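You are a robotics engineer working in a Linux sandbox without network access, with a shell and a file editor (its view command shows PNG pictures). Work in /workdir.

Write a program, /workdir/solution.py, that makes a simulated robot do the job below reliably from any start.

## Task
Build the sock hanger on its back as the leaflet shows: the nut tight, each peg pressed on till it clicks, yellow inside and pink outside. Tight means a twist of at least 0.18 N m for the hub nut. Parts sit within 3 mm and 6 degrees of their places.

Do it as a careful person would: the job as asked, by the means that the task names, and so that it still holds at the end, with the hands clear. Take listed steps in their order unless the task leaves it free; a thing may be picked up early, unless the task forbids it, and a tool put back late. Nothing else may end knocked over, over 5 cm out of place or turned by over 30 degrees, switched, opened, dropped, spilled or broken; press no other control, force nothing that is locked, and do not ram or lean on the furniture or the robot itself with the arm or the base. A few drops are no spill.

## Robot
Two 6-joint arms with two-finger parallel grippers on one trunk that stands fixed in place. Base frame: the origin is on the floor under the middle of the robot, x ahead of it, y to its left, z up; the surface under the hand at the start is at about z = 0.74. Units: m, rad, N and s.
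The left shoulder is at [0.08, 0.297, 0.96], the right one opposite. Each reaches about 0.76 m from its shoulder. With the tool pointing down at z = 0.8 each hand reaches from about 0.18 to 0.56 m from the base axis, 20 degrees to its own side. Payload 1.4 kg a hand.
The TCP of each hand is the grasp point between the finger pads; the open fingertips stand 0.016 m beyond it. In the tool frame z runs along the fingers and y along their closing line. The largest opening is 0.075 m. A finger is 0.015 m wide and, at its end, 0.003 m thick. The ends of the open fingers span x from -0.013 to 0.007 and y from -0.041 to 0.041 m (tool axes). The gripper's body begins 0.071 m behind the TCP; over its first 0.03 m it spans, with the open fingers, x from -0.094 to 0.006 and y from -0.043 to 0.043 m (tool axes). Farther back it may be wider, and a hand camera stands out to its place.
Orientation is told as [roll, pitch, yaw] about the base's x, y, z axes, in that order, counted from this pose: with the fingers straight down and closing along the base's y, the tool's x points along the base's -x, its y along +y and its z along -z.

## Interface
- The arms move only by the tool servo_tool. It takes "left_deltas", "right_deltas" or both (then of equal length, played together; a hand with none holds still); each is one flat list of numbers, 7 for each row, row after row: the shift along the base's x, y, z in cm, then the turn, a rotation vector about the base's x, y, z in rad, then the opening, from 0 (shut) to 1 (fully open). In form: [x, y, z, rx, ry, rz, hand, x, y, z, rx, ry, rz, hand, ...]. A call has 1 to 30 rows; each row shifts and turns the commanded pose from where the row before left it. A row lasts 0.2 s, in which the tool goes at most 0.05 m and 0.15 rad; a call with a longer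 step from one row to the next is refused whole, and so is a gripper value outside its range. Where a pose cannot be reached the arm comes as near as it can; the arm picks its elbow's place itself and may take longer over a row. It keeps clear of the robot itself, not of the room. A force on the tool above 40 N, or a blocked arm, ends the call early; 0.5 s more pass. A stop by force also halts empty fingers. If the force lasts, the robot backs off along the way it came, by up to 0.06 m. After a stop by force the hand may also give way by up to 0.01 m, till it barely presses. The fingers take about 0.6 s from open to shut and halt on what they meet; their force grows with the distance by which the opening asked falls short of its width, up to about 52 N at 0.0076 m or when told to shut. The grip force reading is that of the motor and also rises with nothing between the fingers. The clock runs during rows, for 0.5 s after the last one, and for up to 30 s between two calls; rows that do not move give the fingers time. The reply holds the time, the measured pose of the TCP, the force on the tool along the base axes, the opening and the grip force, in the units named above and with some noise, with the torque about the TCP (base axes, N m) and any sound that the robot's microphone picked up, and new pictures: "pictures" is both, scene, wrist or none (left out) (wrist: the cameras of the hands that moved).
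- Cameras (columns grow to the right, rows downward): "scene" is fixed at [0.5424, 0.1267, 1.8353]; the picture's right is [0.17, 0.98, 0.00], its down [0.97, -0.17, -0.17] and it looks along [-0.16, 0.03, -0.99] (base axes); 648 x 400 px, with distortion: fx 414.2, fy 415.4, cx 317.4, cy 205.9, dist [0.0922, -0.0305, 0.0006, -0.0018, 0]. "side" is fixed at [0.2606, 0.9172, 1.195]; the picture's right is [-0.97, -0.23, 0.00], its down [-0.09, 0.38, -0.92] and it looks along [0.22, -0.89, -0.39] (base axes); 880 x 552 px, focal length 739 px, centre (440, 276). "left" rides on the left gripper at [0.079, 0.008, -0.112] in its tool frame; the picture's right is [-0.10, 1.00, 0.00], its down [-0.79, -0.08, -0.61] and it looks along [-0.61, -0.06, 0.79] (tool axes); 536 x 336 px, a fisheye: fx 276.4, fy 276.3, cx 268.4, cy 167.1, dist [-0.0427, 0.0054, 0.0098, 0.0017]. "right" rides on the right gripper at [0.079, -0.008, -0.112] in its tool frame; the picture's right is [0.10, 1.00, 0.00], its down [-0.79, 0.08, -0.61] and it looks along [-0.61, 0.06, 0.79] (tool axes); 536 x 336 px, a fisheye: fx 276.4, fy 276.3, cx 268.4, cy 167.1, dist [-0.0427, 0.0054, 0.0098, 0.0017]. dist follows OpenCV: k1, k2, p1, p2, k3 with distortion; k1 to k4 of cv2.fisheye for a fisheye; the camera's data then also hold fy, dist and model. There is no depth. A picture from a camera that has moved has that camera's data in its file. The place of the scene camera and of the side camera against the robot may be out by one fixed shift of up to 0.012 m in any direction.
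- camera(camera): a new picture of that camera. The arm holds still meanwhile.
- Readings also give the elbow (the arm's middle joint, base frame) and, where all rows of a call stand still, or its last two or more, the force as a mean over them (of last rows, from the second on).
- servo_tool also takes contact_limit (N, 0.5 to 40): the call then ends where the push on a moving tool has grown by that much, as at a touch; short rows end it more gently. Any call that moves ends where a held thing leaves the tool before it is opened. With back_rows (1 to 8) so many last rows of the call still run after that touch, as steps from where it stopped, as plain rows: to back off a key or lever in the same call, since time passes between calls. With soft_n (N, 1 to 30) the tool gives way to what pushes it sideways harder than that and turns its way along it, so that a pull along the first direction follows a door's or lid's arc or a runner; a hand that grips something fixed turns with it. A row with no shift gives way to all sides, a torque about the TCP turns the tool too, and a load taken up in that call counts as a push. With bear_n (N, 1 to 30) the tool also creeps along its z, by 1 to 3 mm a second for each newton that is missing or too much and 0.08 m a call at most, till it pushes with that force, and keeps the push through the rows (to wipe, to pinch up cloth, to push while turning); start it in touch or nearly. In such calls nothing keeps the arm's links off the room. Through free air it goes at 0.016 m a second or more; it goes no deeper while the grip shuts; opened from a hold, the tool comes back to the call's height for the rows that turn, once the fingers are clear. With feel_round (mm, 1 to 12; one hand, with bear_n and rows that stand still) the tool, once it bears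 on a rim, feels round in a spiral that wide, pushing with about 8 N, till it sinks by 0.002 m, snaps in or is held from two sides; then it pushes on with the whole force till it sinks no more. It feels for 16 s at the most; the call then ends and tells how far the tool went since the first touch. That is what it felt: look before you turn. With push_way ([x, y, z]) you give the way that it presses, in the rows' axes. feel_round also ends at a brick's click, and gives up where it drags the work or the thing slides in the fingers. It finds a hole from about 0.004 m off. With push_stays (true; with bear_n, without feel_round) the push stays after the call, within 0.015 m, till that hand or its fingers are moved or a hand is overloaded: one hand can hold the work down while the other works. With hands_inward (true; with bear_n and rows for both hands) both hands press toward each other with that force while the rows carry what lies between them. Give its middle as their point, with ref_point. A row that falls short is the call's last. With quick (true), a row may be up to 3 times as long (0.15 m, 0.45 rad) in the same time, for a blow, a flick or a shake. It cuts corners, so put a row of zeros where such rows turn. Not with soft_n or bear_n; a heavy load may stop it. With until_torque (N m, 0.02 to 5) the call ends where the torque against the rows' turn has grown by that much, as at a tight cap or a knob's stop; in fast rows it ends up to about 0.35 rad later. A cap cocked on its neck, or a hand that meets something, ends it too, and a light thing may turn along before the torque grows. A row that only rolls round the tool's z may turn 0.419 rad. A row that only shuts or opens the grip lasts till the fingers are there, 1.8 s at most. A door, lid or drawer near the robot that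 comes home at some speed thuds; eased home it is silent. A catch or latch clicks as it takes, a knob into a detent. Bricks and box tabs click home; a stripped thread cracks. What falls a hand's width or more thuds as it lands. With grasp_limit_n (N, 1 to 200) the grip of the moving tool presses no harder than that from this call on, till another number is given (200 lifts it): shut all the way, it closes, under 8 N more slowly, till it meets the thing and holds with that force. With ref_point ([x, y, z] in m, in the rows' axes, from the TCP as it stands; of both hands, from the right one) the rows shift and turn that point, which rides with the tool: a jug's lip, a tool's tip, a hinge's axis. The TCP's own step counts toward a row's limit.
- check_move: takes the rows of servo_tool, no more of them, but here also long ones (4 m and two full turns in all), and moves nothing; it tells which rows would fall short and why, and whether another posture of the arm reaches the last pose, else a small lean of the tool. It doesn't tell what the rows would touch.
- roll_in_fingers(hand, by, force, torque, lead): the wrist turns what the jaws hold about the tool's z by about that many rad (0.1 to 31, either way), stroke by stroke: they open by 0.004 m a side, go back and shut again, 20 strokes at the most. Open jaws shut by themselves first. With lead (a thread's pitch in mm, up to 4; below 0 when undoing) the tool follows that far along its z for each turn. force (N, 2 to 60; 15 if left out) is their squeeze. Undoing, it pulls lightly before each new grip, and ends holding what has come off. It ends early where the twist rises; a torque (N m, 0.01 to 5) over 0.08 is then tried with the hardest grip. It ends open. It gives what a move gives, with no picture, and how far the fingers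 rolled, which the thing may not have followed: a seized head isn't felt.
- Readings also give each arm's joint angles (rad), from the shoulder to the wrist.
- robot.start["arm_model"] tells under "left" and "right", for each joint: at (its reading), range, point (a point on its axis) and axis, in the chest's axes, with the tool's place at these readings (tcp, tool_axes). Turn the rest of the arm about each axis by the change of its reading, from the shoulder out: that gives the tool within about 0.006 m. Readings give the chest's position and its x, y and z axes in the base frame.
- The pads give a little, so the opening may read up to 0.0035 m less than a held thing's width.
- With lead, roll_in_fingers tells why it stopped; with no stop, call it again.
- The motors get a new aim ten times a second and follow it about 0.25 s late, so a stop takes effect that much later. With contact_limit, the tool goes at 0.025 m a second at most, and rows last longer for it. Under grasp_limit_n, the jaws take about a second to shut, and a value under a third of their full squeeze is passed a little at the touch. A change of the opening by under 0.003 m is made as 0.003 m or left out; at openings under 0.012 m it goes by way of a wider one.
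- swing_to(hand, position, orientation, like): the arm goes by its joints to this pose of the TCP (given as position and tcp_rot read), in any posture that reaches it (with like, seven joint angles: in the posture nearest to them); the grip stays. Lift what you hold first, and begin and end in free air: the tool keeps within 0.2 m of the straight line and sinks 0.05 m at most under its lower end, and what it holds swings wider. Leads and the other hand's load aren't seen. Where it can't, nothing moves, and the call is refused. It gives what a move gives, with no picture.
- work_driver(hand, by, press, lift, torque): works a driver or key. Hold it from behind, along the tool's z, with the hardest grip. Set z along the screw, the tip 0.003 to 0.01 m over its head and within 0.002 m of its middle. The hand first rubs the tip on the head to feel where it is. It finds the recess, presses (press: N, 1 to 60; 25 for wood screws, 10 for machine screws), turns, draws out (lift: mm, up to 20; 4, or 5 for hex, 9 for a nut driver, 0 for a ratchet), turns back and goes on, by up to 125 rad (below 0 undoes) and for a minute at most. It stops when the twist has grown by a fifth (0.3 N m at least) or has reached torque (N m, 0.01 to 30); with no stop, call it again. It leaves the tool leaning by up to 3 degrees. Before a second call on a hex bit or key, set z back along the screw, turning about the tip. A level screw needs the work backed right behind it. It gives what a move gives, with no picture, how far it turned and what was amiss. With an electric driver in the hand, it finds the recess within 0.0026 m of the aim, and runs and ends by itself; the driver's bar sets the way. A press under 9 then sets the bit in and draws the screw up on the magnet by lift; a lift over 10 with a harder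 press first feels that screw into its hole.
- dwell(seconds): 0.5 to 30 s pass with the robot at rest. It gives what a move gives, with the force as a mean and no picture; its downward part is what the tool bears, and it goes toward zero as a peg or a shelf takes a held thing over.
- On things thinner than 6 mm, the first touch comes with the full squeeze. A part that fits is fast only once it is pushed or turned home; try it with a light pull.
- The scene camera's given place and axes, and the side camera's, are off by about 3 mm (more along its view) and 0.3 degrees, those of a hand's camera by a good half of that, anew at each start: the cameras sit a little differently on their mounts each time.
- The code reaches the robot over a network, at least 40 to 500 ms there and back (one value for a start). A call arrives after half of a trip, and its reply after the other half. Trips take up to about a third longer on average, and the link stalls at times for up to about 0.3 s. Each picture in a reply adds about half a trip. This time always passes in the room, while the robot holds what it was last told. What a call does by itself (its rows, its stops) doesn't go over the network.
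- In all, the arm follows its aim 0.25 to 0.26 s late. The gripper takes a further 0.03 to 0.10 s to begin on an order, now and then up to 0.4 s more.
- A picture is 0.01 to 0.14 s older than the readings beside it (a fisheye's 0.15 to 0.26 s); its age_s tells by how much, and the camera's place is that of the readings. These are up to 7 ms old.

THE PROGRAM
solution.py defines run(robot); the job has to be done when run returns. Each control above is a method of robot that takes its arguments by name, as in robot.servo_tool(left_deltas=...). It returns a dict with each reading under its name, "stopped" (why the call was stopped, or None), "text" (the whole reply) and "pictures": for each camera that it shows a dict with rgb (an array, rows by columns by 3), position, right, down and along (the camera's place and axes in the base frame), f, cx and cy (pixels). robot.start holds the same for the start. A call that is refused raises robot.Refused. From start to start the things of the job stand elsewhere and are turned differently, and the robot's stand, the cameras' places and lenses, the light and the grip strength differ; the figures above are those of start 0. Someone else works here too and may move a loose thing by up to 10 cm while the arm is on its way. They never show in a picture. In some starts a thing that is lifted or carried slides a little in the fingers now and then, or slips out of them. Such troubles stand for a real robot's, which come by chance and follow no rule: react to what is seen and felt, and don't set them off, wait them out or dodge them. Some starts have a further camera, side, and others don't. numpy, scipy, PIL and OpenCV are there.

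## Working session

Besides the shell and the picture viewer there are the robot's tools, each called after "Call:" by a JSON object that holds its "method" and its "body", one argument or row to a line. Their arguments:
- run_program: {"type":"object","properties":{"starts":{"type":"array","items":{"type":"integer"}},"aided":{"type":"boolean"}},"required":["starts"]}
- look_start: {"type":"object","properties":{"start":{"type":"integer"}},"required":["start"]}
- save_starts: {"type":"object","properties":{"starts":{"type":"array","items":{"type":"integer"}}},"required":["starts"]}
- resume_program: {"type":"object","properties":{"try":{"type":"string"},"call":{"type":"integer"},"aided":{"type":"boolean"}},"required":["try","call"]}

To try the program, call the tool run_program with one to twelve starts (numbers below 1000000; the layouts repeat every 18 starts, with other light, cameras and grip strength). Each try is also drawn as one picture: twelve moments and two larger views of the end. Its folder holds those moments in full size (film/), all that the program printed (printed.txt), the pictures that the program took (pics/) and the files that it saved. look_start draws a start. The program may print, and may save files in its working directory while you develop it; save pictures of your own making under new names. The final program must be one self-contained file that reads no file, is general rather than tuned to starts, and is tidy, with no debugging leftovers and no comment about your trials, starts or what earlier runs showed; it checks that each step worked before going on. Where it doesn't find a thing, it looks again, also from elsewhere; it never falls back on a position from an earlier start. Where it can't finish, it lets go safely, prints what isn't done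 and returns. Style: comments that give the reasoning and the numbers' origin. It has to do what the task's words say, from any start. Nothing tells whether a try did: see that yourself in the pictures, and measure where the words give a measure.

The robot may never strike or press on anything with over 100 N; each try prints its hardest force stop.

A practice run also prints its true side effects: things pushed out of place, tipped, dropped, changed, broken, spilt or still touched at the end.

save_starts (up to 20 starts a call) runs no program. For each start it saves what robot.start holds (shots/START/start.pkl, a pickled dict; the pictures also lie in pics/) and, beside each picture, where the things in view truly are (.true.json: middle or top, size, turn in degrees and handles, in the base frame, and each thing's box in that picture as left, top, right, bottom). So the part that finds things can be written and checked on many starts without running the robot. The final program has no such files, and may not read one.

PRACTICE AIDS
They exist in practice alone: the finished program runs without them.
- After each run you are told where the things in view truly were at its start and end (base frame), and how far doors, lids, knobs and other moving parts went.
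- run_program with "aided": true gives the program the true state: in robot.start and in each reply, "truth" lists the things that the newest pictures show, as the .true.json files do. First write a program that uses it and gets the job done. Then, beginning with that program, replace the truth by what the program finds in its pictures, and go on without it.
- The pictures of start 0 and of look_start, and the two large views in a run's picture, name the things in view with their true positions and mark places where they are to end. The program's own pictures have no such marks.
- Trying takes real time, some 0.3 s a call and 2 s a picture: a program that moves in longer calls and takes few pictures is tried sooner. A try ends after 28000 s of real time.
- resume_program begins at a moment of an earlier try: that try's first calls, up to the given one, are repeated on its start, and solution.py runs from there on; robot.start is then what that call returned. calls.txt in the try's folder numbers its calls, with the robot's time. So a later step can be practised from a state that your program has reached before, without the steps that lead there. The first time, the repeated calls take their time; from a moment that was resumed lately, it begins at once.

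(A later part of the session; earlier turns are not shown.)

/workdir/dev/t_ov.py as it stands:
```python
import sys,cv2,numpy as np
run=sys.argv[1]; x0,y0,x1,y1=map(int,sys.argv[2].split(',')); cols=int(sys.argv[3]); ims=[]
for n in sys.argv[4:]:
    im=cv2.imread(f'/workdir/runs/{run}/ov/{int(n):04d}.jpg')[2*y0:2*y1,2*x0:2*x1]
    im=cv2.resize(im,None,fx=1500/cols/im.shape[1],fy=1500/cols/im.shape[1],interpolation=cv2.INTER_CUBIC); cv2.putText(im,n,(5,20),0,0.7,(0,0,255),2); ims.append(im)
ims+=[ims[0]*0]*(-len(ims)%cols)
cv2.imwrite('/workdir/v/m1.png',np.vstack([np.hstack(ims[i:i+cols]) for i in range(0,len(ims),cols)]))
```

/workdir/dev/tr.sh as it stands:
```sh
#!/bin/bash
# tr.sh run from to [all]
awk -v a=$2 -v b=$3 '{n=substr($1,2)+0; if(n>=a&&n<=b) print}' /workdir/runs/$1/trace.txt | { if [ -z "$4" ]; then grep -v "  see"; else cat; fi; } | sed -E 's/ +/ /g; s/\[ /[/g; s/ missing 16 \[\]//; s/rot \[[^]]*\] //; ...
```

Call:
{"method": "run_program", "body": {
  "starts": [0,2,4,5,7,8,9,10,11,12,13,15],
  "aided": true
}}

```text
start 0: the program ran to its end; ended at 1450 s after 858 calls; force stops 0; side effects: none; picture: runs/028_start0/film.png
truly, at the start (base frame, m): hanger hub middle [0.435, 0.118, 0.766], turned -95.0 degrees; hanger arm middle [0.343, 0.228, 0.759], turned 167.0 degrees; hanger arm middle [0.424, 0.275, 0.759], turned 0.0 degrees; hanger arm middle [0.402, -0.036, 0.759], turned 103.0 degrees; hanger arm middle [0.424, -0.125, 0.759], turned 0.0 degrees; hanger hook middle [0.556, -0.16, 0.755], turned 73.0 degrees; clamp disc middle [0.647, 0.386, 0.746], turned -11.0 degrees; hub nut middle [0.544, 0.386, 0.754], turned -84.0 degrees; yellow hanger peg middle [0.42, 0.385, 0.78], turned -90.0 degrees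; yellow hanger peg middle [0.48, 0.445, 0.78], turned -90.0 degrees; yellow hanger peg middle [0.42, -0.185, 0.78], turned -90.0 degrees; yellow hanger peg middle [0.48, -0.245, 0.78], turned -90.0 degrees; pink hanger peg middle [0.48, 0.385, 0.78], turned -90.0 degrees; pink hanger peg middle [0.42, 0.445, 0.78], turned -90.0 degrees; pink hanger peg middle [0.48, -0.185, 0.78], turned -90.0 degrees; pink hanger peg middle [0.42, -0.245, 0.78], turned -90.0 degrees
truly, at the end (base frame, m): hanger hub middle [0.449, 0.019, 0.767], turned 180.0 degrees; hanger arm middle [0.386, 0.085, 0.759], turned 134.0 degrees; hanger arm middle [0.511, -0.047, 0.759], turned -48.0 degrees; hanger arm middle [0.514, 0.083, 0.759], turned 44.0 degrees; hanger arm middle [0.384, -0.045, 0.759], turned -136.0 degrees; hanger hook middle [0.451, -0.052, 0.755], turned -87.0 degrees; clamp disc middle [0.449, 0.019, 0.769], turned -151.0 degrees; hub nut middle [0.449, 0.019, 0.783], turned 83.0 degrees; yellow hanger peg middle [0.516, 0.086, 0.797], turned 44.0 degrees; yellow hanger peg middle [0.514, -0.05, 0.797], turned 133.0 degrees; yellow hanger peg middle [0.383, 0.087, 0.797], turned 133.0 degrees; yellow hanger peg middle [0.381, -0.047, 0.797], turned 43.0 degrees; pink hanger peg middle [0.552, -0.091, 0.797], turned 133.0 degrees; pink hanger peg middle [0.556, 0.125, 0.797], turned 44.0 degrees; pink hanger peg middle [0.341, -0.086, 0.797], turned -135.0 degrees; pink hanger peg middle [0.344, 0.128, 0.797], turned 133.0 degrees
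Trying again, since the yellow peg is not clearly seen in the fingers.
Trying again, since the yellow peg is not clearly seen in the fingers.
The sock hanger is built.

start 2: the program ran to its end; ended at 1228 s after 750 calls; force stops 0; side effects: none; picture: runs/028_start2/film.png
truly, at the start (base frame, m): hanger hub middle [0.495, -0.012, 0.766], turned 165.0 degrees; hanger arm middle [0.354, 0.235, 0.759], turned 6.0 degrees; hanger arm middle [0.374, 0.175, 0.759], turned 0.0 degrees; hanger arm middle [0.341, -0.163, 0.759], turned -22.0 degrees; hanger arm middle [0.374, -0.225, 0.759], turned 0.0 degrees; hanger hook middle [0.576, -0.265, 0.752], turned -171.0 degrees; clamp disc middle [0.588, 0.273, 0.75], turned 152.0 degrees; hub nut middle [0.533, 0.365, 0.754], turned 95.0 degrees; yellow hanger peg middle [0.37, 0.285, 0.78], turned -90.0 degrees; yellow hanger peg middle [0.43, 0.345, 0.78], turned -90.0 degrees; yellow hanger peg middle [0.37, -0.285, 0.78], turned -90.0 degrees; yellow hanger peg middle [0.43, -0.345, 0.78], turned -90.0 degrees; pink hanger peg middle [0.43, 0.285, 0.78], turned -90.0 degrees; pink hanger peg middle [0.37, 0.345, 0.78], turned -90.0 degrees; pink hanger peg middle [0.43, -0.285, 0.78], turned -90.0 degrees; pink hanger peg middle [0.37, -0.345, 0.78], turned -90.0 degrees
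truly, at the end (base frame, m): hanger hub middle [0.404, 0.015, 0.767], turned -179.0 degrees; hanger arm middle [0.468, 0.08, 0.759], turned 44.0 degrees; hanger arm middle [0.339, -0.049, 0.759], turned -136.0 degrees; hanger arm middle [0.338, 0.079, 0.759], turned 135.0 degrees; hanger arm middle [0.469, -0.048, 0.759], turned -44.0 degrees; hanger hook middle [0.405, -0.056, 0.755], turned -89.0 degrees; clamp disc middle [0.404, 0.016, 0.769], turned 128.0 degrees; hub nut middle [0.404, 0.016, 0.783], turned 26.0 degrees; yellow hanger peg middle [0.336, 0.082, 0.796], turned -45.0 degrees; yellow hanger peg middle [0.471, 0.082, 0.797], turned -136.0 degrees; yellow hanger peg middle [0.336, -0.051, 0.797], turned 44.0 degrees; yellow hanger peg middle [0.472, -0.051, 0.796], turned -45.0 degrees; pink hanger peg middle [0.511, 0.121, 0.797], turned -136.0 degrees; pink hanger peg middle [0.296, 0.121, 0.797], turned 135.0 degrees; pink hanger peg middle [0.512, -0.09, 0.796], turned -45.0 degrees; pink hanger peg middle [0.296, -0.09, 0.797], turned -136.0 degrees
The sock hanger is built.

start 4: the program ran to its end; ended at 2166 s after 1168 calls; force stops 0; side effects: none; picture: runs/028_start4/film.png
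truly, at the start (base frame, m): hanger hub middle [0.564, -0.06, 0.766], turned -118.0 degrees; hanger arm middle [0.356, 0.156, 0.746], turned -84.0 degrees; hanger arm middle [0.474, 0.175, 0.759], turned 0.0 degrees; hanger arm middle [0.453, -0.2, 0.759], turned 10.0 degrees; hanger arm middle [0.551, -0.147, 0.759], turned -1.0 degrees; hanger hook middle [0.605, -0.245, 0.755], turned -90.0 degrees; clamp disc middle [0.687, 0.292, 0.75], turned 166.0 degrees; hub nut middle [0.464, 0.417, 0.751], turned 29.0 degrees; yellow hanger peg middle [0.47, 0.285, 0.78], turned -90.0 degrees; yellow hanger peg middle [0.53, 0.345, 0.78], turned -90.0 degrees; yellow hanger peg middle [0.47, -0.285, 0.78], turned -90.0 degrees; yellow hanger peg middle [0.53, -0.345, 0.78], turned -90.0 degrees; pink hanger peg middle [0.53, 0.285, 0.78], turned -90.0 degrees; pink hanger peg middle [0.47, 0.345, 0.78], turned -90.0 degrees; pink hanger peg middle [0.53, -0.285, 0.78], turned -90.0 degrees; pink hanger peg middle [0.47, -0.345, 0.78], turned -90.0 degrees
truly, at the end (base frame, m): hanger hub middle [0.495, 0.078, 0.767], turned 90.0 degrees; hanger arm middle [0.559, 0.013, 0.759], turned -46.0 degrees; hanger arm middle [0.432, 0.144, 0.759], turned 132.0 degrees; hanger arm middle [0.56, 0.141, 0.759], turned 44.0 degrees; hanger arm middle [0.43, 0.013, 0.759], turned -135.0 degrees; hanger hook middle [0.424, 0.076, 0.755], turned -177.0 degrees; clamp disc middle [0.495, 0.078, 0.769], turned -87.0 degrees; hub nut middle [0.495, 0.078, 0.783], turned 65.0 degrees; yellow hanger peg middle [0.506, 0.27, 0.753], turned -119.0 degrees; yellow hanger peg middle [0.562, 0.011, 0.797], turned 134.0 degrees; yellow hanger peg middle [0.563, 0.144, 0.796], turned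 -136.0 degrees; yellow hanger peg middle [0.501, -0.21, 0.755], turned 145.0 degrees; pink hanger peg middle [0.537, 0.282, 0.781], turned -94.0 degrees; pink hanger peg middle [0.477, 0.348, 0.781], turned -87.0 degrees; pink hanger peg middle [0.531, -0.285, 0.78], turned -90.0 degrees; pink hanger peg middle [0.471, -0.345, 0.78], turned -90.0 degrees
Trying again, since the yellow peg slipped out.
Trying again, since the yellow peg is out of reach.
Trying again, since the yellow peg is out of reach.
Trying again, since the yellow peg is out of reach.
Trying again, since the yellow peg is out of reach.
Trying again, since the yellow peg is out of reach.
Trying again, since the yellow peg is out of reach.
Trying again, since the yellow peg is out of reach.
Trying again, since the yellow peg is out of reach.
Trying again, since the yellow peg is out of reach.
Not done: press on the yellow pegs; press on the pink pegs; look the hanger over.

start 5: the program ran to its end; ended at 1467 s after 852 calls; force stops 0; side effects: none; picture: runs/028_start5/film.png
truly, at the start (base frame, m): hanger hub middle [0.531, 0.088, 0.766], turned -89.0 degrees; hanger arm middle [0.389, 0.063, 0.759], turned -85.0 degrees; hanger arm middle [0.474, 0.175, 0.759], turned 0.0 degrees; hanger arm middle [0.549, -0.15, 0.759], turned 10.0 degrees; hanger arm middle [0.382, -0.197, 0.759], turned -86.0 degrees; hanger hook middle [0.605, -0.245, 0.755], turned -90.0 degrees; clamp disc middle [0.6, 0.204, 0.753], turned 5.0 degrees; hub nut middle [0.574, 0.372, 0.754], turned 72.0 degrees; yellow hanger peg middle [0.47, 0.285, 0.78], turned -90.0 degrees; yellow hanger peg middle [0.53, 0.345, 0.78], turned -90.0 degrees; yellow hanger peg middle [0.47, -0.285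, 0.78], turned -90.0 degrees; yellow hanger peg middle [0.53, -0.345, 0.78], turned -90.0 degrees; pink hanger peg middle [0.53, 0.285, 0.78], turned -90.0 degrees; pink hanger peg middle [0.47, 0.345, 0.78], turned -90.0 degrees; pink hanger peg middle [0.53, -0.285, 0.78], turned -90.0 degrees; pink hanger peg middle [0.47, -0.345, 0.78], turned -90.0 degrees
truly, at the end (base frame, m): hanger hub middle [0.497, 0.1, 0.767], turned 90.0 degrees; hanger arm middle [0.562, 0.164, 0.759], turned 44.0 degrees; hanger arm middle [0.431, 0.037, 0.759], turned -136.0 degrees; hanger arm middle [0.561, 0.035, 0.759], turned -46.0 degrees; hanger arm middle [0.434, 0.166, 0.759], turned 133.0 degrees; hanger hook middle [0.425, 0.098, 0.755], turned -177.0 degrees; clamp disc middle [0.496, 0.101, 0.769], turned 166.0 degrees; hub nut middle [0.497, 0.1, 0.783], turned 110.0 degrees; yellow hanger peg middle [0.563, 0.032, 0.796], turned 134.0 degrees; yellow hanger peg middle [0.429, 0.034, 0.797], turned 44.0 degrees; yellow hanger peg middle [0.564, 0.167, 0.797], turned -136.0 degrees; yellow hanger peg middle [0.432, 0.169, 0.796], turned -47.0 degrees; pink hanger peg middle [0.605, 0.206, 0.797], turned -136.0 degrees; pink hanger peg middle [0.602, -0.008, 0.797], turned 134.0 degrees; pink hanger peg middle [0.388, -0.004, 0.797], turned -136.0 degrees; pink hanger peg middle [0.394, 0.21, 0.796], turned -47.0 degrees
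The sock hanger is built.

start 7: the program ran to its end; ended at 1240 s after 759 calls; force stops 0; side effects: none; picture: runs/028_start7/film.png
truly, at the start (base frame, m): hanger hub middle [0.541, -0.127, 0.766], turned 98.0 degrees; hanger arm middle [0.361, 0.134, 0.759], turned -171.0 degrees; hanger arm middle [0.424, 0.075, 0.759], turned 0.0 degrees; hanger arm middle [0.335, -0.117, 0.759], turned 96.0 degrees; hanger arm middle [0.424, -0.325, 0.759], turned 0.0 degrees; hanger hook middle [0.555, -0.345, 0.755], turned -90.0 degrees; clamp disc middle [0.555, 0.115, 0.753], turned -90.0 degrees; hub nut middle [0.549, 0.193, 0.754], turned 135.0 degrees; yellow hanger peg middle [0.42, 0.185, 0.78], turned -90.0 degrees; yellow hanger peg middle [0.48, 0.245, 0.78], turned -90.0 degrees; yellow hanger peg middle [0.42, -0.385, 0.78], turned -90.0 degrees; yellow hanger peg middle [0.48, -0.445, 0.78], turned -90.0 degrees; pink hanger peg middle [0.48, 0.185, 0.78], turned -90.0 degrees; pink hanger peg middle [0.42, 0.245, 0.78], turned -90.0 degrees; pink hanger peg middle [0.48, -0.385, 0.78], turned -90.0 degrees; pink hanger peg middle [0.42, -0.445, 0.78], turned -90.0 degrees
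truly, at the end (base frame, m): hanger hub middle [0.447, -0.141, 0.767], turned -179.0 degrees; hanger arm middle [0.512, -0.078, 0.759], turned 43.0 degrees; hanger arm middle [0.382, -0.205, 0.759], turned -136.0 degrees; hanger arm middle [0.51, -0.207, 0.759], turned -47.0 degrees; hanger arm middle [0.382, -0.077, 0.759], turned 135.0 degrees; hanger hook middle [0.449, -0.213, 0.755], turned -87.0 degrees; clamp disc middle [0.446, -0.142, 0.769], turned 39.0 degrees; hub nut middle [0.447, -0.141, 0.783], turned -139.0 degrees; yellow hanger peg middle [0.513, -0.209, 0.796], turned 133.0 degrees; yellow hanger peg middle [0.379, -0.207, 0.797], turned 43.0 degrees; yellow hanger peg middle [0.515, -0.075, 0.797], turned 43.0 degrees; yellow hanger peg middle [0.38, -0.074, 0.796], turned 135.0 degrees; pink hanger peg middle [0.34, -0.035, 0.796], turned -45.0 degrees; pink hanger peg middle [0.339, -0.246, 0.797], turned 44.0 degrees; pink hanger peg middle [0.556, -0.037, 0.797], turned 43.0 degrees; pink hanger peg middle [0.551, -0.25, 0.797], turned -47.0 degrees
The sock hanger is built.

start 8: the program ran to its end; ended at 1529 s after 787 calls; force stops 0; side effects: none; picture: runs/028_start8/film.png
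truly, at the start (base frame, m): hanger hub middle [0.469, -0.157, 0.766], turned -92.0 degrees; hanger arm middle [0.347, 0.087, 0.759], turned -176.0 degrees; hanger arm middle [0.424, 0.125, 0.759], turned 0.0 degrees; hanger arm middle [0.424, -0.225, 0.759], turned 0.0 degrees; hanger arm middle [0.339, -0.117, 0.759], turned -86.0 degrees; hanger hook middle [0.555, -0.295, 0.755], turned -90.0 degrees; clamp disc middle [0.555, 0.165, 0.753], turned -90.0 degrees; hub nut middle [0.443, 0.367, 0.75], turned -17.0 degrees; yellow hanger peg middle [0.42, 0.235, 0.78], turned -90.0 degrees; yellow hanger peg middle [0.48, 0.295, 0.78], turned -90.0 degrees; yellow hanger peg middle [0.42, -0.335, 0.78], turned -90.0 degrees; yellow hanger peg middle [0.48, -0.395, 0.78], turned -90.0 degrees; pink hanger peg middle [0.48, 0.235, 0.78], turned -90.0 degrees; pink hanger peg middle [0.42, 0.295, 0.78], turned -90.0 degrees; pink hanger peg middle [0.48, -0.335, 0.78], turned -90.0 degrees; pink hanger peg middle [0.42, -0.395, 0.78], turned -90.0 degrees
truly, at the end (base frame, m): hanger hub middle [0.449, -0.069, 0.767], turned -180.0 degrees; hanger arm middle [0.513, -0.134, 0.759], turned -46.0 degrees; hanger arm middle [0.384, -0.132, 0.759], turned -136.0 degrees; hanger arm middle [0.386, -0.003, 0.759], turned 133.0 degrees; hanger arm middle [0.513, -0.005, 0.759], turned 45.0 degrees; hanger hook middle [0.451, -0.14, 0.755], turned -87.0 degrees; clamp disc middle [0.448, -0.069, 0.769], turned 31.0 degrees; hub nut middle [0.449, -0.069, 0.783], turned -96.0 degrees; yellow hanger peg middle [0.515, -0.137, 0.797], turned 133.0 degrees; yellow hanger peg middle [0.381, -0.135, 0.797], turned 43.0 degrees; yellow hanger peg middle [0.516, -0.002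, 0.797], turned 45.0 degrees; yellow hanger peg middle [0.383, 0.0, 0.796], turned 132.0 degrees; pink hanger peg middle [0.345, 0.041, 0.797], turned -48.0 degrees; pink hanger peg middle [0.341, -0.174, 0.797], turned 44.0 degrees; pink hanger peg middle [0.556, 0.037, 0.797], turned 44.0 degrees; pink hanger peg middle [0.554, -0.177, 0.797], turned -46.0 degrees
The sock hanger is built.

start 9: the program ran to its end; ended at 1397 s after 664 calls; force stops 2, the hardest at 75 N; side effects: none; picture: runs/028_start9/film.png
truly, at the start (base frame, m): hanger hub middle [0.429, 0.088, 0.766], turned 2.0 degrees; hanger arm middle [0.225, -0.01, 0.759], turned -123.0 degrees; hanger arm middle [0.324, 0.175, 0.759], turned 0.0 degrees; hanger arm middle [0.271, -0.166, 0.759], turned -5.0 degrees; hanger arm middle [0.307, -0.246, 0.759], turned -178.0 degrees; hanger hook middle [0.455, -0.245, 0.755], turned -90.0 degrees; clamp disc middle [0.452, 0.239, 0.753], turned -178.0 degrees; hub nut middle [0.261, 0.303, 0.754], turned -2.0 degrees; yellow hanger peg middle [0.32, 0.285, 0.78], turned -90.0 degrees; yellow hanger peg middle [0.38, 0.345, 0.78], turned -90.0 degrees; yellow hanger peg middle [0.32, -0.285, 0.78], turned -90.0 degrees; yellow hanger peg middle [0.38, -0.345, 0.78], turned -90.0 degrees; pink hanger peg middle [0.38, 0.285, 0.78], turned -90.0 degrees; pink hanger peg middle [0.32, 0.345, 0.78], turned -90.0 degrees; pink hanger peg middle [0.38, -0.285, 0.78], turned -90.0 degrees; pink hanger peg middle [0.32, -0.345, 0.78], turned -90.0 degrees
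truly, at the end (base frame, m): hanger hub middle [0.388, -0.013, 0.767], turned 8.0 degrees; hanger arm middle [0.442, 0.06, 0.759], turned 54.0 degrees; hanger arm middle [0.46, -0.069, 0.759], turned -38.0 degrees; hanger arm middle [0.315, 0.043, 0.759], turned 142.0 degrees; hanger arm middle [0.332, -0.086, 0.759], turned -128.0 degrees; hanger hook middle [0.375, 0.057, 0.755], turned 101.0 degrees; clamp disc middle [0.388, -0.013, 0.769], turned 139.0 degrees; hub nut middle [0.388, -0.013, 0.783], turned 21.0 degrees; yellow hanger peg middle [0.313, 0.045, 0.796], turned 142.0 degrees; yellow hanger peg middle [0.444, 0.063, 0.796], turned -126.0 degrees; yellow hanger peg middle [0.371, -0.272, 0.755], turned -134.0 degrees; yellow hanger peg middle [0.33, -0.089, 0.797], turned -128.0 degrees; pink hanger peg middle [0.38, 0.285, 0.78], turned -90.0 degrees; pink hanger peg middle [0.32, 0.345, 0.78], turned -90.0 degrees; pink hanger peg middle [0.386, -0.288, 0.781], turned -95.0 degrees; pink hanger peg middle [0.32, -0.345, 0.78], turned -90.0 degrees
Trying again, since the right arm was stopped: stopped in row 2 (right hand): the force on the tool passed its limit at 75 N (the readings are from after the stop); the commanded pose is now the measured one.
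Trying again, since the right arm was stopped: stopped in row 1 (right hand): the force on the tool passed its limit at 51 N (the readings are from after the stop); the commanded pose is now the measured one.
Trying again, since the yellow peg is out of reach.
Trying again, since the yellow peg is out of reach.
Trying again, since the yellow peg is out of reach.
Trying again, since the yellow peg is out of reach.
Trying again, since the yellow peg is out of reach.
Trying again, since the yellow peg is out of reach.
Trying again, since the yellow peg is out of reach.
Trying again, since the yellow peg is out of reach.
Trying again, since the yellow peg is out of reach.
Trying again, since the yellow peg is out of reach.
Not done: press on the yellow pegs; press on the pink pegs; look the hanger over.

start 10: the program ran to its end; ended at 1195 s after 713 calls; force stops 0; side effects: none; picture: runs/028_start10/film.png
truly, at the start (base frame, m): hanger hub middle [0.308, 0.081, 0.766], turned -13.0 degrees; hanger arm middle [0.374, 0.275, 0.759], turned 0.0 degrees; hanger arm middle [0.374, 0.225, 0.759], turned 0.0 degrees; hanger arm middle [0.298, -0.105, 0.759], turned -172.0 degrees; hanger arm middle [0.454, -0.097, 0.759], turned 31.0 degrees; hanger hook middle [0.532, -0.213, 0.755], turned -175.0 degrees; clamp disc middle [0.505, 0.265, 0.753], turned -90.0 degrees; hub nut middle [0.47, 0.466, 0.751], turned -120.0 degrees; yellow hanger peg middle [0.37, 0.335, 0.78], turned -90.0 degrees; yellow hanger peg middle [0.43, 0.395, 0.78], turned -90.0 degrees; yellow hanger peg middle [0.37, -0.235, 0.78], turned -90.0 degrees; yellow hanger peg middle [0.43, -0.295, 0.78], turned -90.0 degrees; pink hanger peg middle [0.43, 0.335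, 0.78], turned -90.0 degrees; pink hanger peg middle [0.37, 0.395, 0.78], turned -90.0 degrees; pink hanger peg middle [0.43, -0.235, 0.78], turned -90.0 degrees; pink hanger peg middle [0.37, -0.295, 0.78], turned -90.0 degrees
truly, at the end (base frame, m): hanger hub middle [0.391, 0.049, 0.767], turned 98.0 degrees; hanger arm middle [0.447, 0.121, 0.759], turned 51.0 degrees; hanger arm middle [0.464, -0.007, 0.759], turned -38.0 degrees; hanger arm middle [0.334, -0.022, 0.759], turned -129.0 degrees; hanger arm middle [0.319, 0.106, 0.759], turned 141.0 degrees; hanger hook middle [0.32, 0.038, 0.755], turned -170.0 degrees; clamp disc middle [0.391, 0.049, 0.769], turned -125.0 degrees; hub nut middle [0.391, 0.049, 0.783], turned -42.0 degrees; yellow hanger peg middle [0.316, 0.108, 0.796], turned -39.0 degrees; yellow hanger peg middle [0.45, 0.124, 0.797], turned -129.0 degrees; yellow hanger peg middle [0.332, -0.025, 0.797], turned -129.0 degrees; yellow hanger peg middle [0.466, -0.009, 0.796], turned -39.0 degrees; pink hanger peg middle [0.485, 0.168, 0.797], turned -128.0 degrees; pink hanger peg middle [0.272, 0.143, 0.796], turned 141.0 degrees; pink hanger peg middle [0.511, -0.043, 0.797], turned -40.0 degrees; pink hanger peg middle [0.296, -0.068, 0.797], turned -129.0 degrees
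The sock hanger is built.

start 11: the program ran to its end; ended at 1410 s after 850 calls; force stops 0; side effects: none; picture: runs/028_start11/film.png
truly, at the start (base frame, m): hanger hub middle [0.441, 0.055, 0.766], turned 122.0 degrees; hanger arm middle [0.274, 0.105, 0.759], turned -128.0 degrees; hanger arm middle [0.374, 0.225, 0.759], turned 0.0 degrees; hanger arm middle [0.282, -0.195, 0.759], turned -50.0 degrees; hanger arm middle [0.282, -0.023, 0.759], turned 140.0 degrees; hanger hook middle [0.508, -0.143, 0.755], turned -88.0 degrees; clamp disc middle [0.505, 0.265, 0.753], turned -90.0 degrees; hub nut middle [0.309, 0.374, 0.754], turned 102.0 degrees; yellow hanger peg middle [0.37, 0.335, 0.78], turned -90.0 degrees; yellow hanger peg middle [0.43, 0.395, 0.78], turned -90.0 degrees; yellow hanger peg middle [0.37, -0.235, 0.78], turned -90.0 degrees; yellow hanger peg middle [0.43, -0.295, 0.78], turned -90.0 degrees; pink hanger peg middle [0.43, 0.335, 0.78], turned -90.0 degrees; pink hanger peg middle [0.37, 0.395, 0.78], turned -90.0 degrees; pink hanger peg middle [0.43, -0.235, 0.78], turned -90.0 degrees; pink hanger peg middle [0.37, -0.295, 0.78], turned -90.0 degrees
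truly, at the end (base frame, m): hanger hub middle [0.395, 0.059, 0.767], turned 90.0 degrees; hanger arm middle [0.46, -0.005, 0.759], turned -45.0 degrees; hanger arm middle [0.46, 0.123, 0.759], turned 44.0 degrees; hanger arm middle [0.331, -0.006, 0.759], turned -135.0 degrees; hanger arm middle [0.331, 0.124, 0.759], turned 134.0 degrees; hanger hook middle [0.324, 0.057, 0.755], turned -177.0 degrees; clamp disc middle [0.396, 0.059, 0.769], turned -133.0 degrees; hub nut middle [0.395, 0.059, 0.783], turned 158.0 degrees; yellow hanger peg middle [0.329, 0.127, 0.796], turned 133.0 degrees; yellow hanger peg middle [0.463, 0.126, 0.797], turned -135.0 degrees; yellow hanger peg middle [0.329, -0.008, 0.797], turned -134.0 degrees; yellow hanger peg middle [0.463, -0.007, 0.797], turned -45.0 degrees; pink hanger peg middle [0.289, -0.048, 0.797], turned -135.0 degrees; pink hanger peg middle [0.29, 0.168, 0.797], turned 133.0 degrees; pink hanger peg middle [0.502, -0.047, 0.797], turned -46.0 degrees; pink hanger peg middle [0.503, 0.165, 0.797], turned 44.0 degrees
Trying again, since the pink peg is not clearly seen in the fingers.
Trying again, since the pink peg is not clearly seen.
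The sock hanger is built.

start 12: the program ran to its end; ended at 1873 s after 1095 calls; force stops 9, the hardest at 46 N; side effects: none; picture: runs/028_start12/film.png
truly, at the start (base frame, m): hanger hub middle [0.504, 0.146, 0.766], turned -170.0 degrees; hanger arm middle [0.424, 0.275, 0.759], turned 0.0 degrees; hanger arm middle [0.424, 0.225, 0.759], turned 0.0 degrees; hanger arm middle [0.33, 0.124, 0.759], turned 27.0 degrees; hanger arm middle [0.427, -0.177, 0.759], turned -22.0 degrees; hanger hook middle [0.555, -0.195, 0.755], turned -90.0 degrees; clamp disc middle [0.555, 0.265, 0.753], turned -90.0 degrees; hub nut middle [0.49, 0.469, 0.75], turned 93.0 degrees; yellow hanger peg middle [0.42, 0.335, 0.78], turned -90.0 degrees; yellow hanger peg middle [0.48, 0.395, 0.78], turned -90.0 degrees; yellow hanger peg middle [0.42, -0.235, 0.78], turned -90.0 degrees; yellow hanger peg middle [0.48, -0.295, 0.78], turned -90.0 degrees; pink hanger peg middle [0.48, 0.335, 0.78], turned -90.0 degrees; pink hanger peg middle [0.42, 0.395, 0.78], turned -90.0 degrees; pink hanger peg middle [0.48, -0.235, 0.78], turned -90.0 degrees; pink hanger peg middle [0.42, -0.295, 0.78], turned -90.0 degrees
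truly, at the end (base frame, m): hanger hub middle [0.464, -0.009, 0.767], turned 0.0 degrees; hanger arm middle [0.399, -0.073, 0.759], turned -135.0 degrees; hanger arm middle [0.53, 0.054, 0.759], turned 43.0 degrees; hanger arm middle [0.401, 0.057, 0.759], turned 133.0 degrees; hanger arm middle [0.529, -0.073, 0.759], turned -45.0 degrees; hanger hook middle [0.463, 0.063, 0.755], turned 91.0 degrees; clamp disc middle [0.464, -0.009, 0.769], turned -166.0 degrees; hub nut middle [0.464, -0.009, 0.783], turned 120.0 degrees; yellow hanger peg middle [0.397, -0.076, 0.797], turned -134.0 degrees; yellow hanger peg middle [0.531, -0.076, 0.796], turned -45.0 degrees; yellow hanger peg middle [0.533, 0.056, 0.797], turned 43.0 degrees; yellow hanger peg middle [0.398, 0.06, 0.796], turned 132.0 degrees; pink hanger peg middle [0.36, 0.101, 0.797], turned 134.0 degrees; pink hanger peg middle [0.571, -0.115, 0.796], turned 135.0 degrees; pink hanger peg middle [0.574, 0.094, 0.797], turned 43.0 degrees; pink hanger peg middle [0.357, -0.115, 0.797], turned 45.0 degrees
Trying again, since the hanger is not clearly seen.
Trying again, since the hanger is not clearly seen.
Trying again, since the hanger is not clearly seen.
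Trying again, since the white disc is not clearly seen in the fingers.
Trying again, since the left arm was stopped: stopped in row 16 (left hand): the force on the tool passed its limit at 40 N (the readings are from after the stop); the commanded pose is now the measured one.
Trying again, since the left arm was stopped: stopped in row 3 (left hand): the force on the tool passed its limit at 40 N (the readings are from after the stop); the commanded pose is now the measured one.
Trying again, since the left arm was stopped: stopped in row 2 (left hand): the force on the tool passed its limit at 40 N (the readings are from after the stop); the commanded pose is now the measured one.
Trying again, since the left arm was stopped: stopped in row 2 (left hand): the force on the tool passed its limit at 40 N (the readings are from after the stop); the commanded pose is now the measured one.
Trying again, since the left arm was stopped: stopped in row 2 (left hand): the force on the tool passed its limit at 40 N (the readings are from after the stop); the commanded pose is now the measured one.
Trying again, since the left arm was stopped: stopped in row 2 (left hand): the force on the tool passed its limit at 40 N (the readings are from after the stop); the commanded pose is now the measured one.
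Trying again, since the left arm was stopped: stopped in row 2 (left hand): the force on the tool passed its limit at 46 N (the readings are from after the stop); the commanded pose is now the measured one.
Trying again, since the yellow peg is not clearly seen in the fingers.
Trying again, since the pink peg is not clearly seen in the fingers.
Trying again, since the pink peg is not clearly seen in the fingers.
Trying again, since the pink peg is not clearly seen in the fingers.
Trying again, since the pink peg is not clearly seen in the fingers.
Trying again, since the pink peg is not clearly seen in the fingers.
Trying again, since the pink peg is not clearly seen in the fingers.
The sock hanger is built.

start 13: the program ran to its end; ended at 1982 s after 1143 calls; force stops 0; side effects: none; picture: runs/028_start13/film.png
truly, at the start (base frame, m): hanger hub middle [0.377, -0.159, 0.766], turned -108.0 degrees; hanger arm middle [0.227, 0.133, 0.759], turned -160.0 degrees; hanger arm middle [0.324, 0.075, 0.759], turned 0.0 degrees; hanger arm middle [0.291, -0.34, 0.759], turned -168.0 degrees; hanger arm middle [0.235, -0.124, 0.759], turned 166.0 degrees; hanger hook middle [0.455, -0.345, 0.755], turned -90.0 degrees; clamp disc middle [0.455, 0.115, 0.753], turned -90.0 degrees; hub nut middle [0.48, 0.298, 0.754], turned 81.0 degrees; yellow hanger peg middle [0.32, 0.185, 0.78], turned -90.0 degrees; yellow hanger peg middle [0.38, 0.245, 0.78], turned -90.0 degrees; yellow hanger peg middle [0.32, -0.385, 0.78], turned -90.0 degrees; yellow hanger peg middle [0.38, -0.445, 0.78], turned -90.0 degrees; pink hanger peg middle [0.38, 0.185, 0.78], turned -90.0 degrees; pink hanger peg middle [0.32, 0.245, 0.78], turned -90.0 degrees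; pink hanger peg middle [0.38, -0.385, 0.78], turned -90.0 degrees; pink hanger peg middle [0.32, -0.445, 0.78], turned -90.0 degrees
truly, at the end (base frame, m): hanger hub middle [0.358, -0.099, 0.767], turned 17.0 degrees; hanger arm middle [0.401, -0.019, 0.759], turned 62.0 degrees; hanger arm middle [0.438, -0.142, 0.759], turned -29.0 degrees; hanger arm middle [0.277, -0.057, 0.759], turned 152.0 degrees; hanger arm middle [0.315, -0.18, 0.759], turned -119.0 degrees; hanger hook middle [0.336, -0.031, 0.755], turned 109.0 degrees; clamp disc middle [0.359, -0.098, 0.769], turned -106.0 degrees; hub nut middle [0.358, -0.099, 0.783], turned -72.0 degrees; yellow hanger peg middle [0.274, -0.055, 0.797], turned -28.0 degrees; yellow hanger peg middle [0.403, -0.016, 0.797], turned -118.0 degrees; yellow hanger peg middle [0.442, -0.144, 0.797], turned -28.0 degrees; yellow hanger peg middle [0.313, -0.183, 0.797], turned -119.0 degrees; pink hanger peg middle [0.429, 0.034, 0.797], turned 61.0 degrees; pink hanger peg middle [0.491, -0.171, 0.797], turned -29.0 degrees; pink hanger peg middle [0.225, -0.029, 0.797], turned -28.0 degrees; pink hanger peg middle [0.286, -0.232, 0.797], turned 61.0 degrees
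Trying again, since the yellow peg is not clearly seen in the fingers.
Trying again, since the yellow peg does not go on.
Trying again, since the yellow peg is not clearly seen in the fingers.
Trying again, since the yellow peg is not clearly seen in the fingers.
Trying again, since the yellow peg slipped out.
Trying again, since the pink peg does not go on.
Trying again, since the pink peg is not clearly seen in the fingers.
Trying again, since the pink peg is not clearly seen in the fingers.
Trying again, since the pink peg is not clearly seen in the fingers.
Trying again, since the pink peg is not clearly seen in the fingers.
Trying again, since the pink peg is not clearly seen in the fingers.
Trying again, since the pink peg is not clearly seen in the fingers.
Trying again, since the pink peg is not clearly seen in the fingers.
The sock hanger is built.

start 15: the program ran to its end; ended at 1524 s after 872 calls; force stops 0; side effects: none; picture: runs/028_start15/film.png
truly, at the start (base frame, m): hanger hub middle [0.378, 0.023, 0.766], turned -179.0 degrees; hanger arm middle [0.374, 0.275, 0.759], turned 0.0 degrees; hanger arm middle [0.374, 0.225, 0.759], turned 0.0 degrees; hanger arm middle [0.27, 0.006, 0.758], turned 124.0 degrees; hanger arm middle [0.301, -0.159, 0.759], turned 177.0 degrees; hanger hook middle [0.505, -0.195, 0.755], turned -90.0 degrees; clamp disc middle [0.507, 0.29, 0.753], turned 97.0 degrees; hub nut middle [0.307, 0.423, 0.754], turned -54.0 degrees; yellow hanger peg middle [0.37, 0.335, 0.78], turned -90.0 degrees; yellow hanger peg middle [0.43, 0.395, 0.78], turned -90.0 degrees; yellow hanger peg middle [0.37, -0.235, 0.78], turned -90.0 degrees; yellow hanger peg middle [0.43, -0.295, 0.78], turned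 -90.0 degrees; pink hanger peg middle [0.43, 0.335, 0.78], turned -90.0 degrees; pink hanger peg middle [0.37, 0.395, 0.78], turned -90.0 degrees; pink hanger peg middle [0.43, -0.235, 0.78], turned -90.0 degrees; pink hanger peg middle [0.37, -0.295, 0.78], turned -90.0 degrees
truly, at the end (base frame, m): hanger hub middle [0.439, 0.026, 0.767], turned -175.0 degrees; hanger arm middle [0.38, -0.043, 0.759], turned -131.0 degrees; hanger arm middle [0.499, 0.094, 0.759], turned 48.0 degrees; hanger arm middle [0.508, -0.034, 0.759], turned -42.0 degrees; hanger arm middle [0.37, 0.086, 0.759], turned 139.0 degrees; hanger hook middle [0.445, -0.045, 0.755], turned -85.0 degrees; clamp disc middle [0.439, 0.026, 0.769], turned 70.0 degrees; hub nut middle [0.439, 0.026, 0.783], turned 170.0 degrees; yellow hanger peg middle [0.368, 0.088, 0.797], turned 138.0 degrees; yellow hanger peg middle [0.502, 0.097, 0.796], turned -131.0 degrees; yellow hanger peg middle [0.377, -0.046, 0.797], turned -131.0 degrees; yellow hanger peg middle [0.511, -0.037, 0.797], turned -43.0 degrees; pink hanger peg middle [0.539, 0.139, 0.797], turned -130.0 degrees; pink hanger peg middle [0.325, 0.125, 0.797], turned 138.0 degrees; pink hanger peg middle [0.552, -0.074, 0.797], turned 139.0 degrees; pink hanger peg middle [0.341, -0.088, 0.797], turned -130.0 degrees
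Trying again, since the hanger is not clearly seen.
Trying again, since the pink peg is not clearly seen in the fingers.
Trying again, since the pink peg is not clearly seen in the fingers.
Trying again, since the pink peg is not clearly seen in the fingers.
The sock hanger is built.
```

```bash
cd /workdir/dev; for s in 0 4 9 11 12 13 15; do echo "== $s"; grep -n MISHAP ../runs/028_start$s/trace.txt | cut -d: -f2- | cut -c1-70 | uniq -f2 -c | head -14; done; grep -h REGAIN ../runs/028*/trace.txt | wc -l
```

```text
== 0
      2 [622 t1092] MISHAP the yellow peg is not clearly seen in the fingers
== 4
      1 [1125 t2094] MISHAP the yellow peg slipped out
      9 [1133 t2107] MISHAP the yellow peg is out of reach
== 9
      1 [77 t204] MISHAP the right arm was stopped: stopped in row 2 (right ha
      1 [124 t302] MISHAP the right arm was stopped: stopped in row 1 (right h
     10 [625 t1330] MISHAP the yellow peg is out of reach
== 11
      1 [728 t1221] MISHAP the pink peg is not clearly seen in the fingers
      1 [739 t1245] MISHAP the pink peg is not clearly seen
== 12
      3 [65 t147] MISHAP the hanger is not clearly seen
      1 [294 t514] MISHAP the white disc is not clearly seen in the fingers
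      1 [482 t842] MISHAP the left arm was stopped: stopped in row 16 (left ha
      1 [484 t845] MISHAP the left arm was stopped: stopped in row 3 (left han
      5 [486 t848] MISHAP the left arm was stopped: stopped in row 2 (left han
      1 [768 t1321] MISHAP the yellow peg is not clearly seen in the fingers
      6 [890 t1495] MISHAP the pink peg is not clearly seen in the fingers
== 13
      1 [487 t944] MISHAP the yellow peg is not clearly seen in the fingers
      1 [625 t1102] MISHAP the yellow peg does not go on
      2 [733 t1279] MISHAP the yellow peg is not clearly seen in the fingers
      1 [753 t1320] MISHAP the yellow peg slipped out
      1 [851 t1460] MISHAP the pink peg does not go on
      7 [871 t1498] MISHAP the pink peg is not clearly seen in the fingers
== 15
      1 [47 t117] MISHAP the hanger is not clearly seen
      3 [707 t1253] MISHAP the pink peg is not clearly seen in the fingers
11
```

```bash
cd /workdir/dev; W=230 ./tr.sh 028_start0 605 645 all; python t_ov.py 028_start0 150,60,400,336 4 $(ls ../runs/028_start0/ov | sed 's/.jpg//' | awk '$1+0>=612 && $1+0<=660' | head -8)
```

```text
[610 t1079] see right 0.4s ypeg*:0.4/0.45 thub:0.5/0.55 thook:0.8/0.60 wdisc:0.7/0.76 ypeg:1.0/0.79 ypeg:1.0/0.81 warm:0.7/0.92 warm:0.7/0.88 warm:0.2/0.94 warm:0.5/0.98 ppeg:0.8/0.88
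[610 t1079] inhand [-11.03 0.14 53.04] err [5.02 1.25 -0.9 0.13 0.64] c [3.65 2.99 0.22 -0.25 -0.23] REL [2.17 -0.43 -1.12]
[613 t1083] see right 0.3s ypeg*:0.6/0.47 warm:0.6/0.91 thook:0.7/0.66 ppeg:1.0/0.87 ypeg:0.3/0.91 ypeg:0.3/0.81 warm:0.6/0.91 warm:0.5/0.90 ppeg:0.9/0.84
[613 t1083] inhand [-10.45 -0.06 54.1 ] err [3.75 2.14 0.74 -0.09 0.3 ] c [3.57 2.69 0.22 -0.32 -0.23] REL [0.5 -0.31 0.52]
[617 t1088] PRESS peg 6 [-0.65 -4.48 11.8 ] -> [1.99 -5.1 6.69] depth 0.4 f 5.2
[617 t1088] gauge [0.21 -0. -0.37] left 0.0
[622 t1092] see right 0.6s ypeg*:0.4/0.32 warm:0.6/0.92 thook:0.7/0.62 ypeg:0.4/0.90 ppeg:1.0/0.92 ypeg:0.4/0.81 warm:0.6/0.91 warm:0.5/0.90 ppeg:1.0/0.82
[622 t1092] MISHAP the yellow peg is not clearly seen in the fingers
[622 t1092] inhand [-10.21 -0.08 53.43] err [3.17 2.05 -0.36 -0.19 -0.12] c [3.16 2.95 0.23 -0.3 -0.23] REL [0.6 -0.68 -0.58]
[623 t1094] put_down yellow peg [370.24 -179.39 747. ] yaw -60 tilt 0
[629 t1106] see right 0.4s ypeg:1.0/0.88 ppeg:1.0/0.74 warm:0.4/0.72 warm:0.8/0.93 thub:0.2/0.45 wdisc:0.2/0.93 ppeg:0.8/0.73 thook:0.8/0.67 warm:0.6/0.90 ypeg:1.0/0.82
[629 t1106] look_at [0.44 0.02 0.77] 0.3
[631 t1111] see right 0.5s ypeg:1.0/0.77 ypeg:1.0/0.69 thub:0.7/0.69 wdisc:1.0/0.74 ypeg:1.0/0.87 warm:0.6/0.94 warm:0.7/0.94 thook:0.8/0.68 ypeg:0.9/0.77 ppeg:1.0/0.87 ppeg:0.9/0.68 rnut:1.0/0.83 warm:0.4/0.83 warm:0.4/0.87
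[631 t1111] take yellow peg right cost 0.8 at [375.07 -180.31 747.01] yaw -61 tilt 0 lean 17 w 11 to [516.57 -41.49 762.85] yaw 139 tilt 0
[633 t1116] see right 0.3s ypeg:1.0/0.94 ppeg:0.9/0.85 warm:0.8/0.94 thook:0.8/0.64 thub:0.3/0.64 warm:0.5/0.65 wdisc:0.4/0.85
[636 t1119] see right 0.3s ypeg:1.0/0.93 ppeg:0.5/0.77 ppeg:0.6/0.81 warm:0.8/0.92 thook:0.7/0.68 thub:0.3/0.71 wdisc:0.4/0.86 warm:0.2/0.93
[642 t1131] see right 0.4s ypeg*:0.6/0.55 thub:0.5/0.58 thook:0.8/0.58 wdisc:0.6/0.78 ypeg:1.0/0.73 ypeg:1.0/0.78 warm:0.7/0.89 warm:0.7/0.88 warm:0.2/0.90 ppeg:0.8/0.90 warm:0.5/0.96 ppeg:0.1/0.93
[642 t1131] inhand [-10.8 -0.02 53.49] err [4.19 2.2 0.1 0.08 -0.28] c [3.48 2.68 0.25 -0.33 -0.24] REL [-0.85 -0.1 -0.15]
[645 t1135] see right 0.3s ypeg*:0.4/0.34 warm:0.6/0.92 thook:0.7/0.66 ypeg:0.3/0.90 ppeg:1.0/0.90 warm:0.6/0.93 ypeg:0.2/0.80 warm:0.5/0.89 ppeg:0.9/0.86
[645 t1135] MISHAP the yellow peg is not clearly seen in the fingers
[645 t1135] inhand [-10.78 -0.02 53.57] err [3.78 2.18 0.6 0.37 -0.17] c [3.45 2.61 0.26 -0.36 -0.25] REL [-0.53 0.11 0.33]
```

View /workdir/v/m1.png

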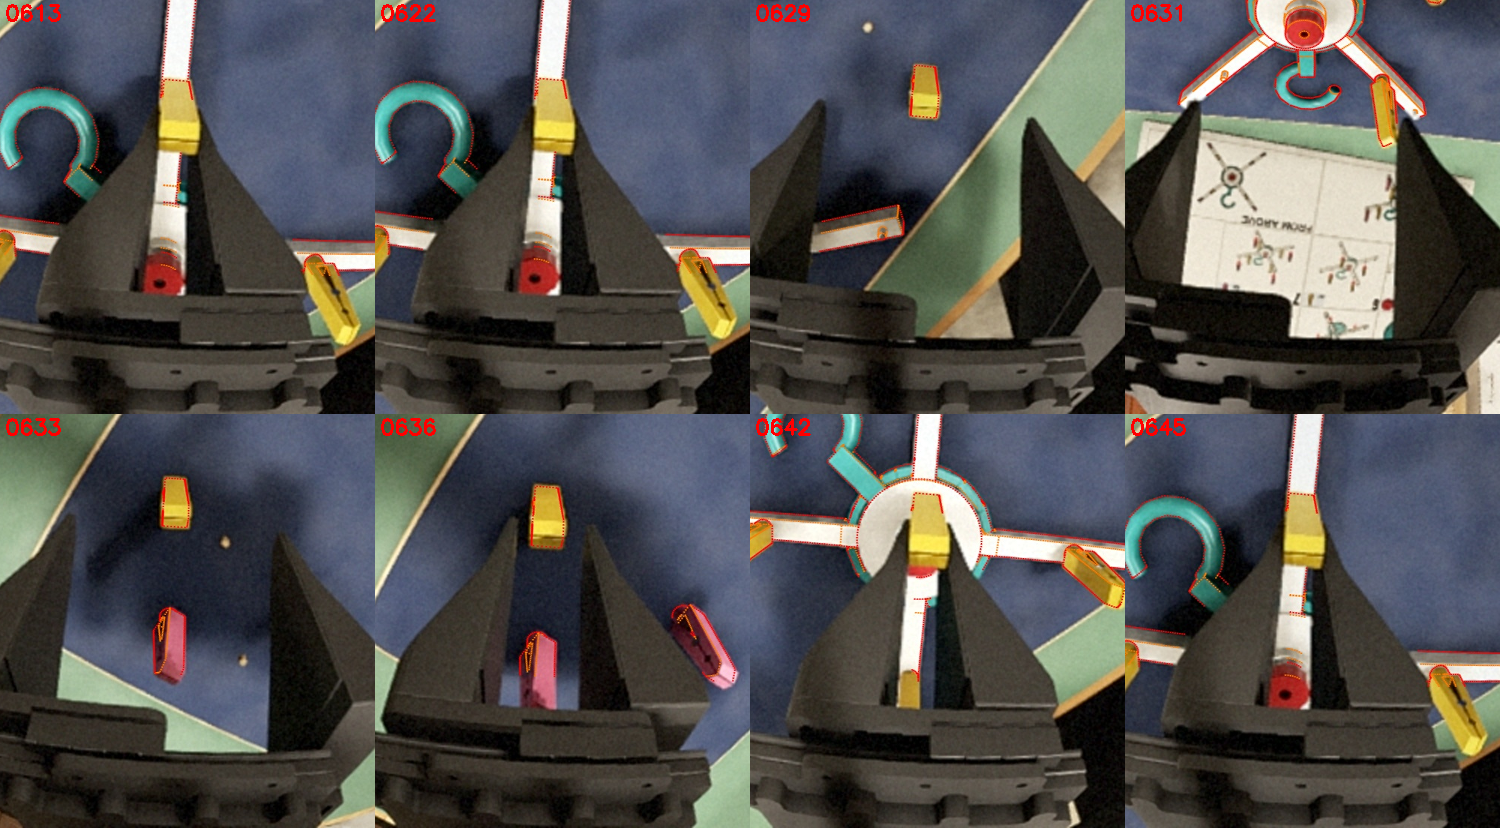

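```bash
cd /workdir/dev; cat > t_peg.py <<'EOF'
import sys,re,glob,numpy as np
from collections import defaultdict
rows=[]
for run in sys.argv[1:]:
  for f in sorted(glob.glob(f'/workdir/runs/{run}*/trace.txt')):
    cur=None
    for l in open(f):
        m=re.search(r'take (\w+) (\w+) (\w+) cost.* lean (\d+) w (\d+)',l)
        if m:
            cur=None
            if m[2]=='peg': cur=dict(col=m[1][0],hand=m[3][0],lean=int(m[4]),w=m[5],rel=[],p=[],sup=[],run=f.split('/')[3][9:],n=l.split()[0][1:],x=None,end=''); rows.append(cur)
        if not cur: continue
        m=re.search(r'peg\*:(\S+)/(\S+)',l)
        if m: cur['sup'].append(float(m[2]))
        m=re.search(r'inhand \[(.*?)\].*REL \[(.*)\]',l)
        if m:
            if cur['x'] is None: cur['x']=float(m[1].split()[0])
            if not cur['p']: cur['rel']=np.array(m[2].split(),float)
        m=re.search(r'PRESS (\w+) (\d+) .* depth (\S+)',l)
        if m: cur['p'].append(m[3]+('!' if 'snap' in l else ''))
        if 'MISHAP' in l and not cur['end']: cur['end']=l.split('MISHAP')[1].strip()[-14:]
g=defaultdict(list)
for c in rows:
    if c['x'] is not None: g[(int(np.sign(round(c['x']/3))*c['lean']),c['w'])].append(c)
for k in sorted(g):
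    v=g[k]; R=np.array([c['rel'] for c in v if len(c['rel'])]); S=np.concatenate([c['sup'] for c in v])
    ok=[c for c in v if c['p'] and c['p'][-1].endswith('!')]
    print(k,'n',len(v),'ok',len(ok),'sup %.2f min %.2f'%(S.mean(),S.min()),'rel rms xy %.1f z %.1f'%(np.sqrt((R[:,:2]**2).sum(1).mean()),np.sqrt((R[:,2]**2).mean())),'presses',sorted(len(c['p']) for c in ok), [(c['run'],c['n'],c['end'][-5:]) for c in v if c not in ok][:12])
EOF
python t_peg.py 028
```

```text
Traceback (most recent call last):
  File "/workdir/dev/t_peg.py", line 28, in <module>
    print(k,'n',len(v),'ok',len(ok),'sup %.2f min %.2f'%(S.mean(),S.min()),'rel rms xy %.1f z %.1f'%(np.sqrt((R[:,:2]**2).sum(1).mean()),np.sqrt((R[:,2]**2).mean())),'presses',sorted(len(c['p']) for c in ok), [(c['run'],c['n'],c['end'][-5:]) for c in v if c not in ok][:12])
                                                                                                                                                                                                                                                                ^^^^^^^^^^^
ValueError: The truth value of an array with more than one element is ambiguous. Use a.any() or a.all()
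```

```bash
cd /workdir/dev; sed -i 's/if c not in ok\]/if not any(c is o for o in ok)]/; s/\[(c\[.run.\],c\[.n.\],c\[.end.\]\[-5:\]) for/[c["run"]+":"+c["n"]+":"+c["end"][-4:] for/' t_peg.py; python t_peg.py 028
```

```text
(-17, '11') n 14 ok 2 sup 0.51 min 0.22 rel rms xy 0.8 z 1.1 presses [3, 3] ['0:597:gers', '0:631:gers', '12:755:gers', '12:879:gers', '12:899:gers', '12:920:gers', '12:944:gers', '12:966:gers', '12:986:gers', '15:657:gers', '15:719:gers', '15:758:gers']
(-17, '14') n 2 ok 1 sup 0.53 min 0.38 rel rms xy 1.2 z 0.8 presses [3] ['13:723:gers']
(0, '11') n 13 ok 4 sup 0.69 min 0.15 rel rms xy 1.4 z 1.5 presses [3, 3, 3, 3] ['13:496:o on', '13:787:o on', '13:860:gers', '13:906:gers', '13:929:gers', '13:946:gers', '13:996:gers', '13:1068:gers', '13:1086:gers']
(0, '14') n 13 ok 11 sup 0.68 min 0.33 rel rms xy 1.1 z 1.5 presses [3, 3, 3, 3, 3, 3, 3, 3, 3, 4, 4] ['11:700:gers', '13:742:gers']
(9, '11') n 17 ok 17 sup 0.80 min 0.49 rel rms xy 0.9 z 1.3 presses [3, 3, 3, 3, 3, 3, 3, 3, 3, 3, 3, 3, 4, 4, 4, 4, 4] []
(9, '14') n 26 ok 25 sup 0.69 min 0.36 rel rms xy 1.3 z 1.2 presses [3, 3, 3, 3, 3, 3, 3, 3, 3, 3, 3, 3, 3, 3, 3, 3, 3, 3, 3, 3, 3, 3, 4, 5, 6] ['13:477:gers']
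(17, '11') n 5 ok 5 sup 0.80 min 0.66 rel rms xy 1.3 z 1.1 presses [3, 3, 4, 4, 5] []
(17, '14') n 20 ok 20 sup 0.74 min 0.64 rel rms xy 1.1 z 1.5 presses [3, 3, 3, 3, 3, 3, 3, 3, 3, 3, 3, 3, 3, 3, 4, 4, 4, 4, 5, 5] []
```

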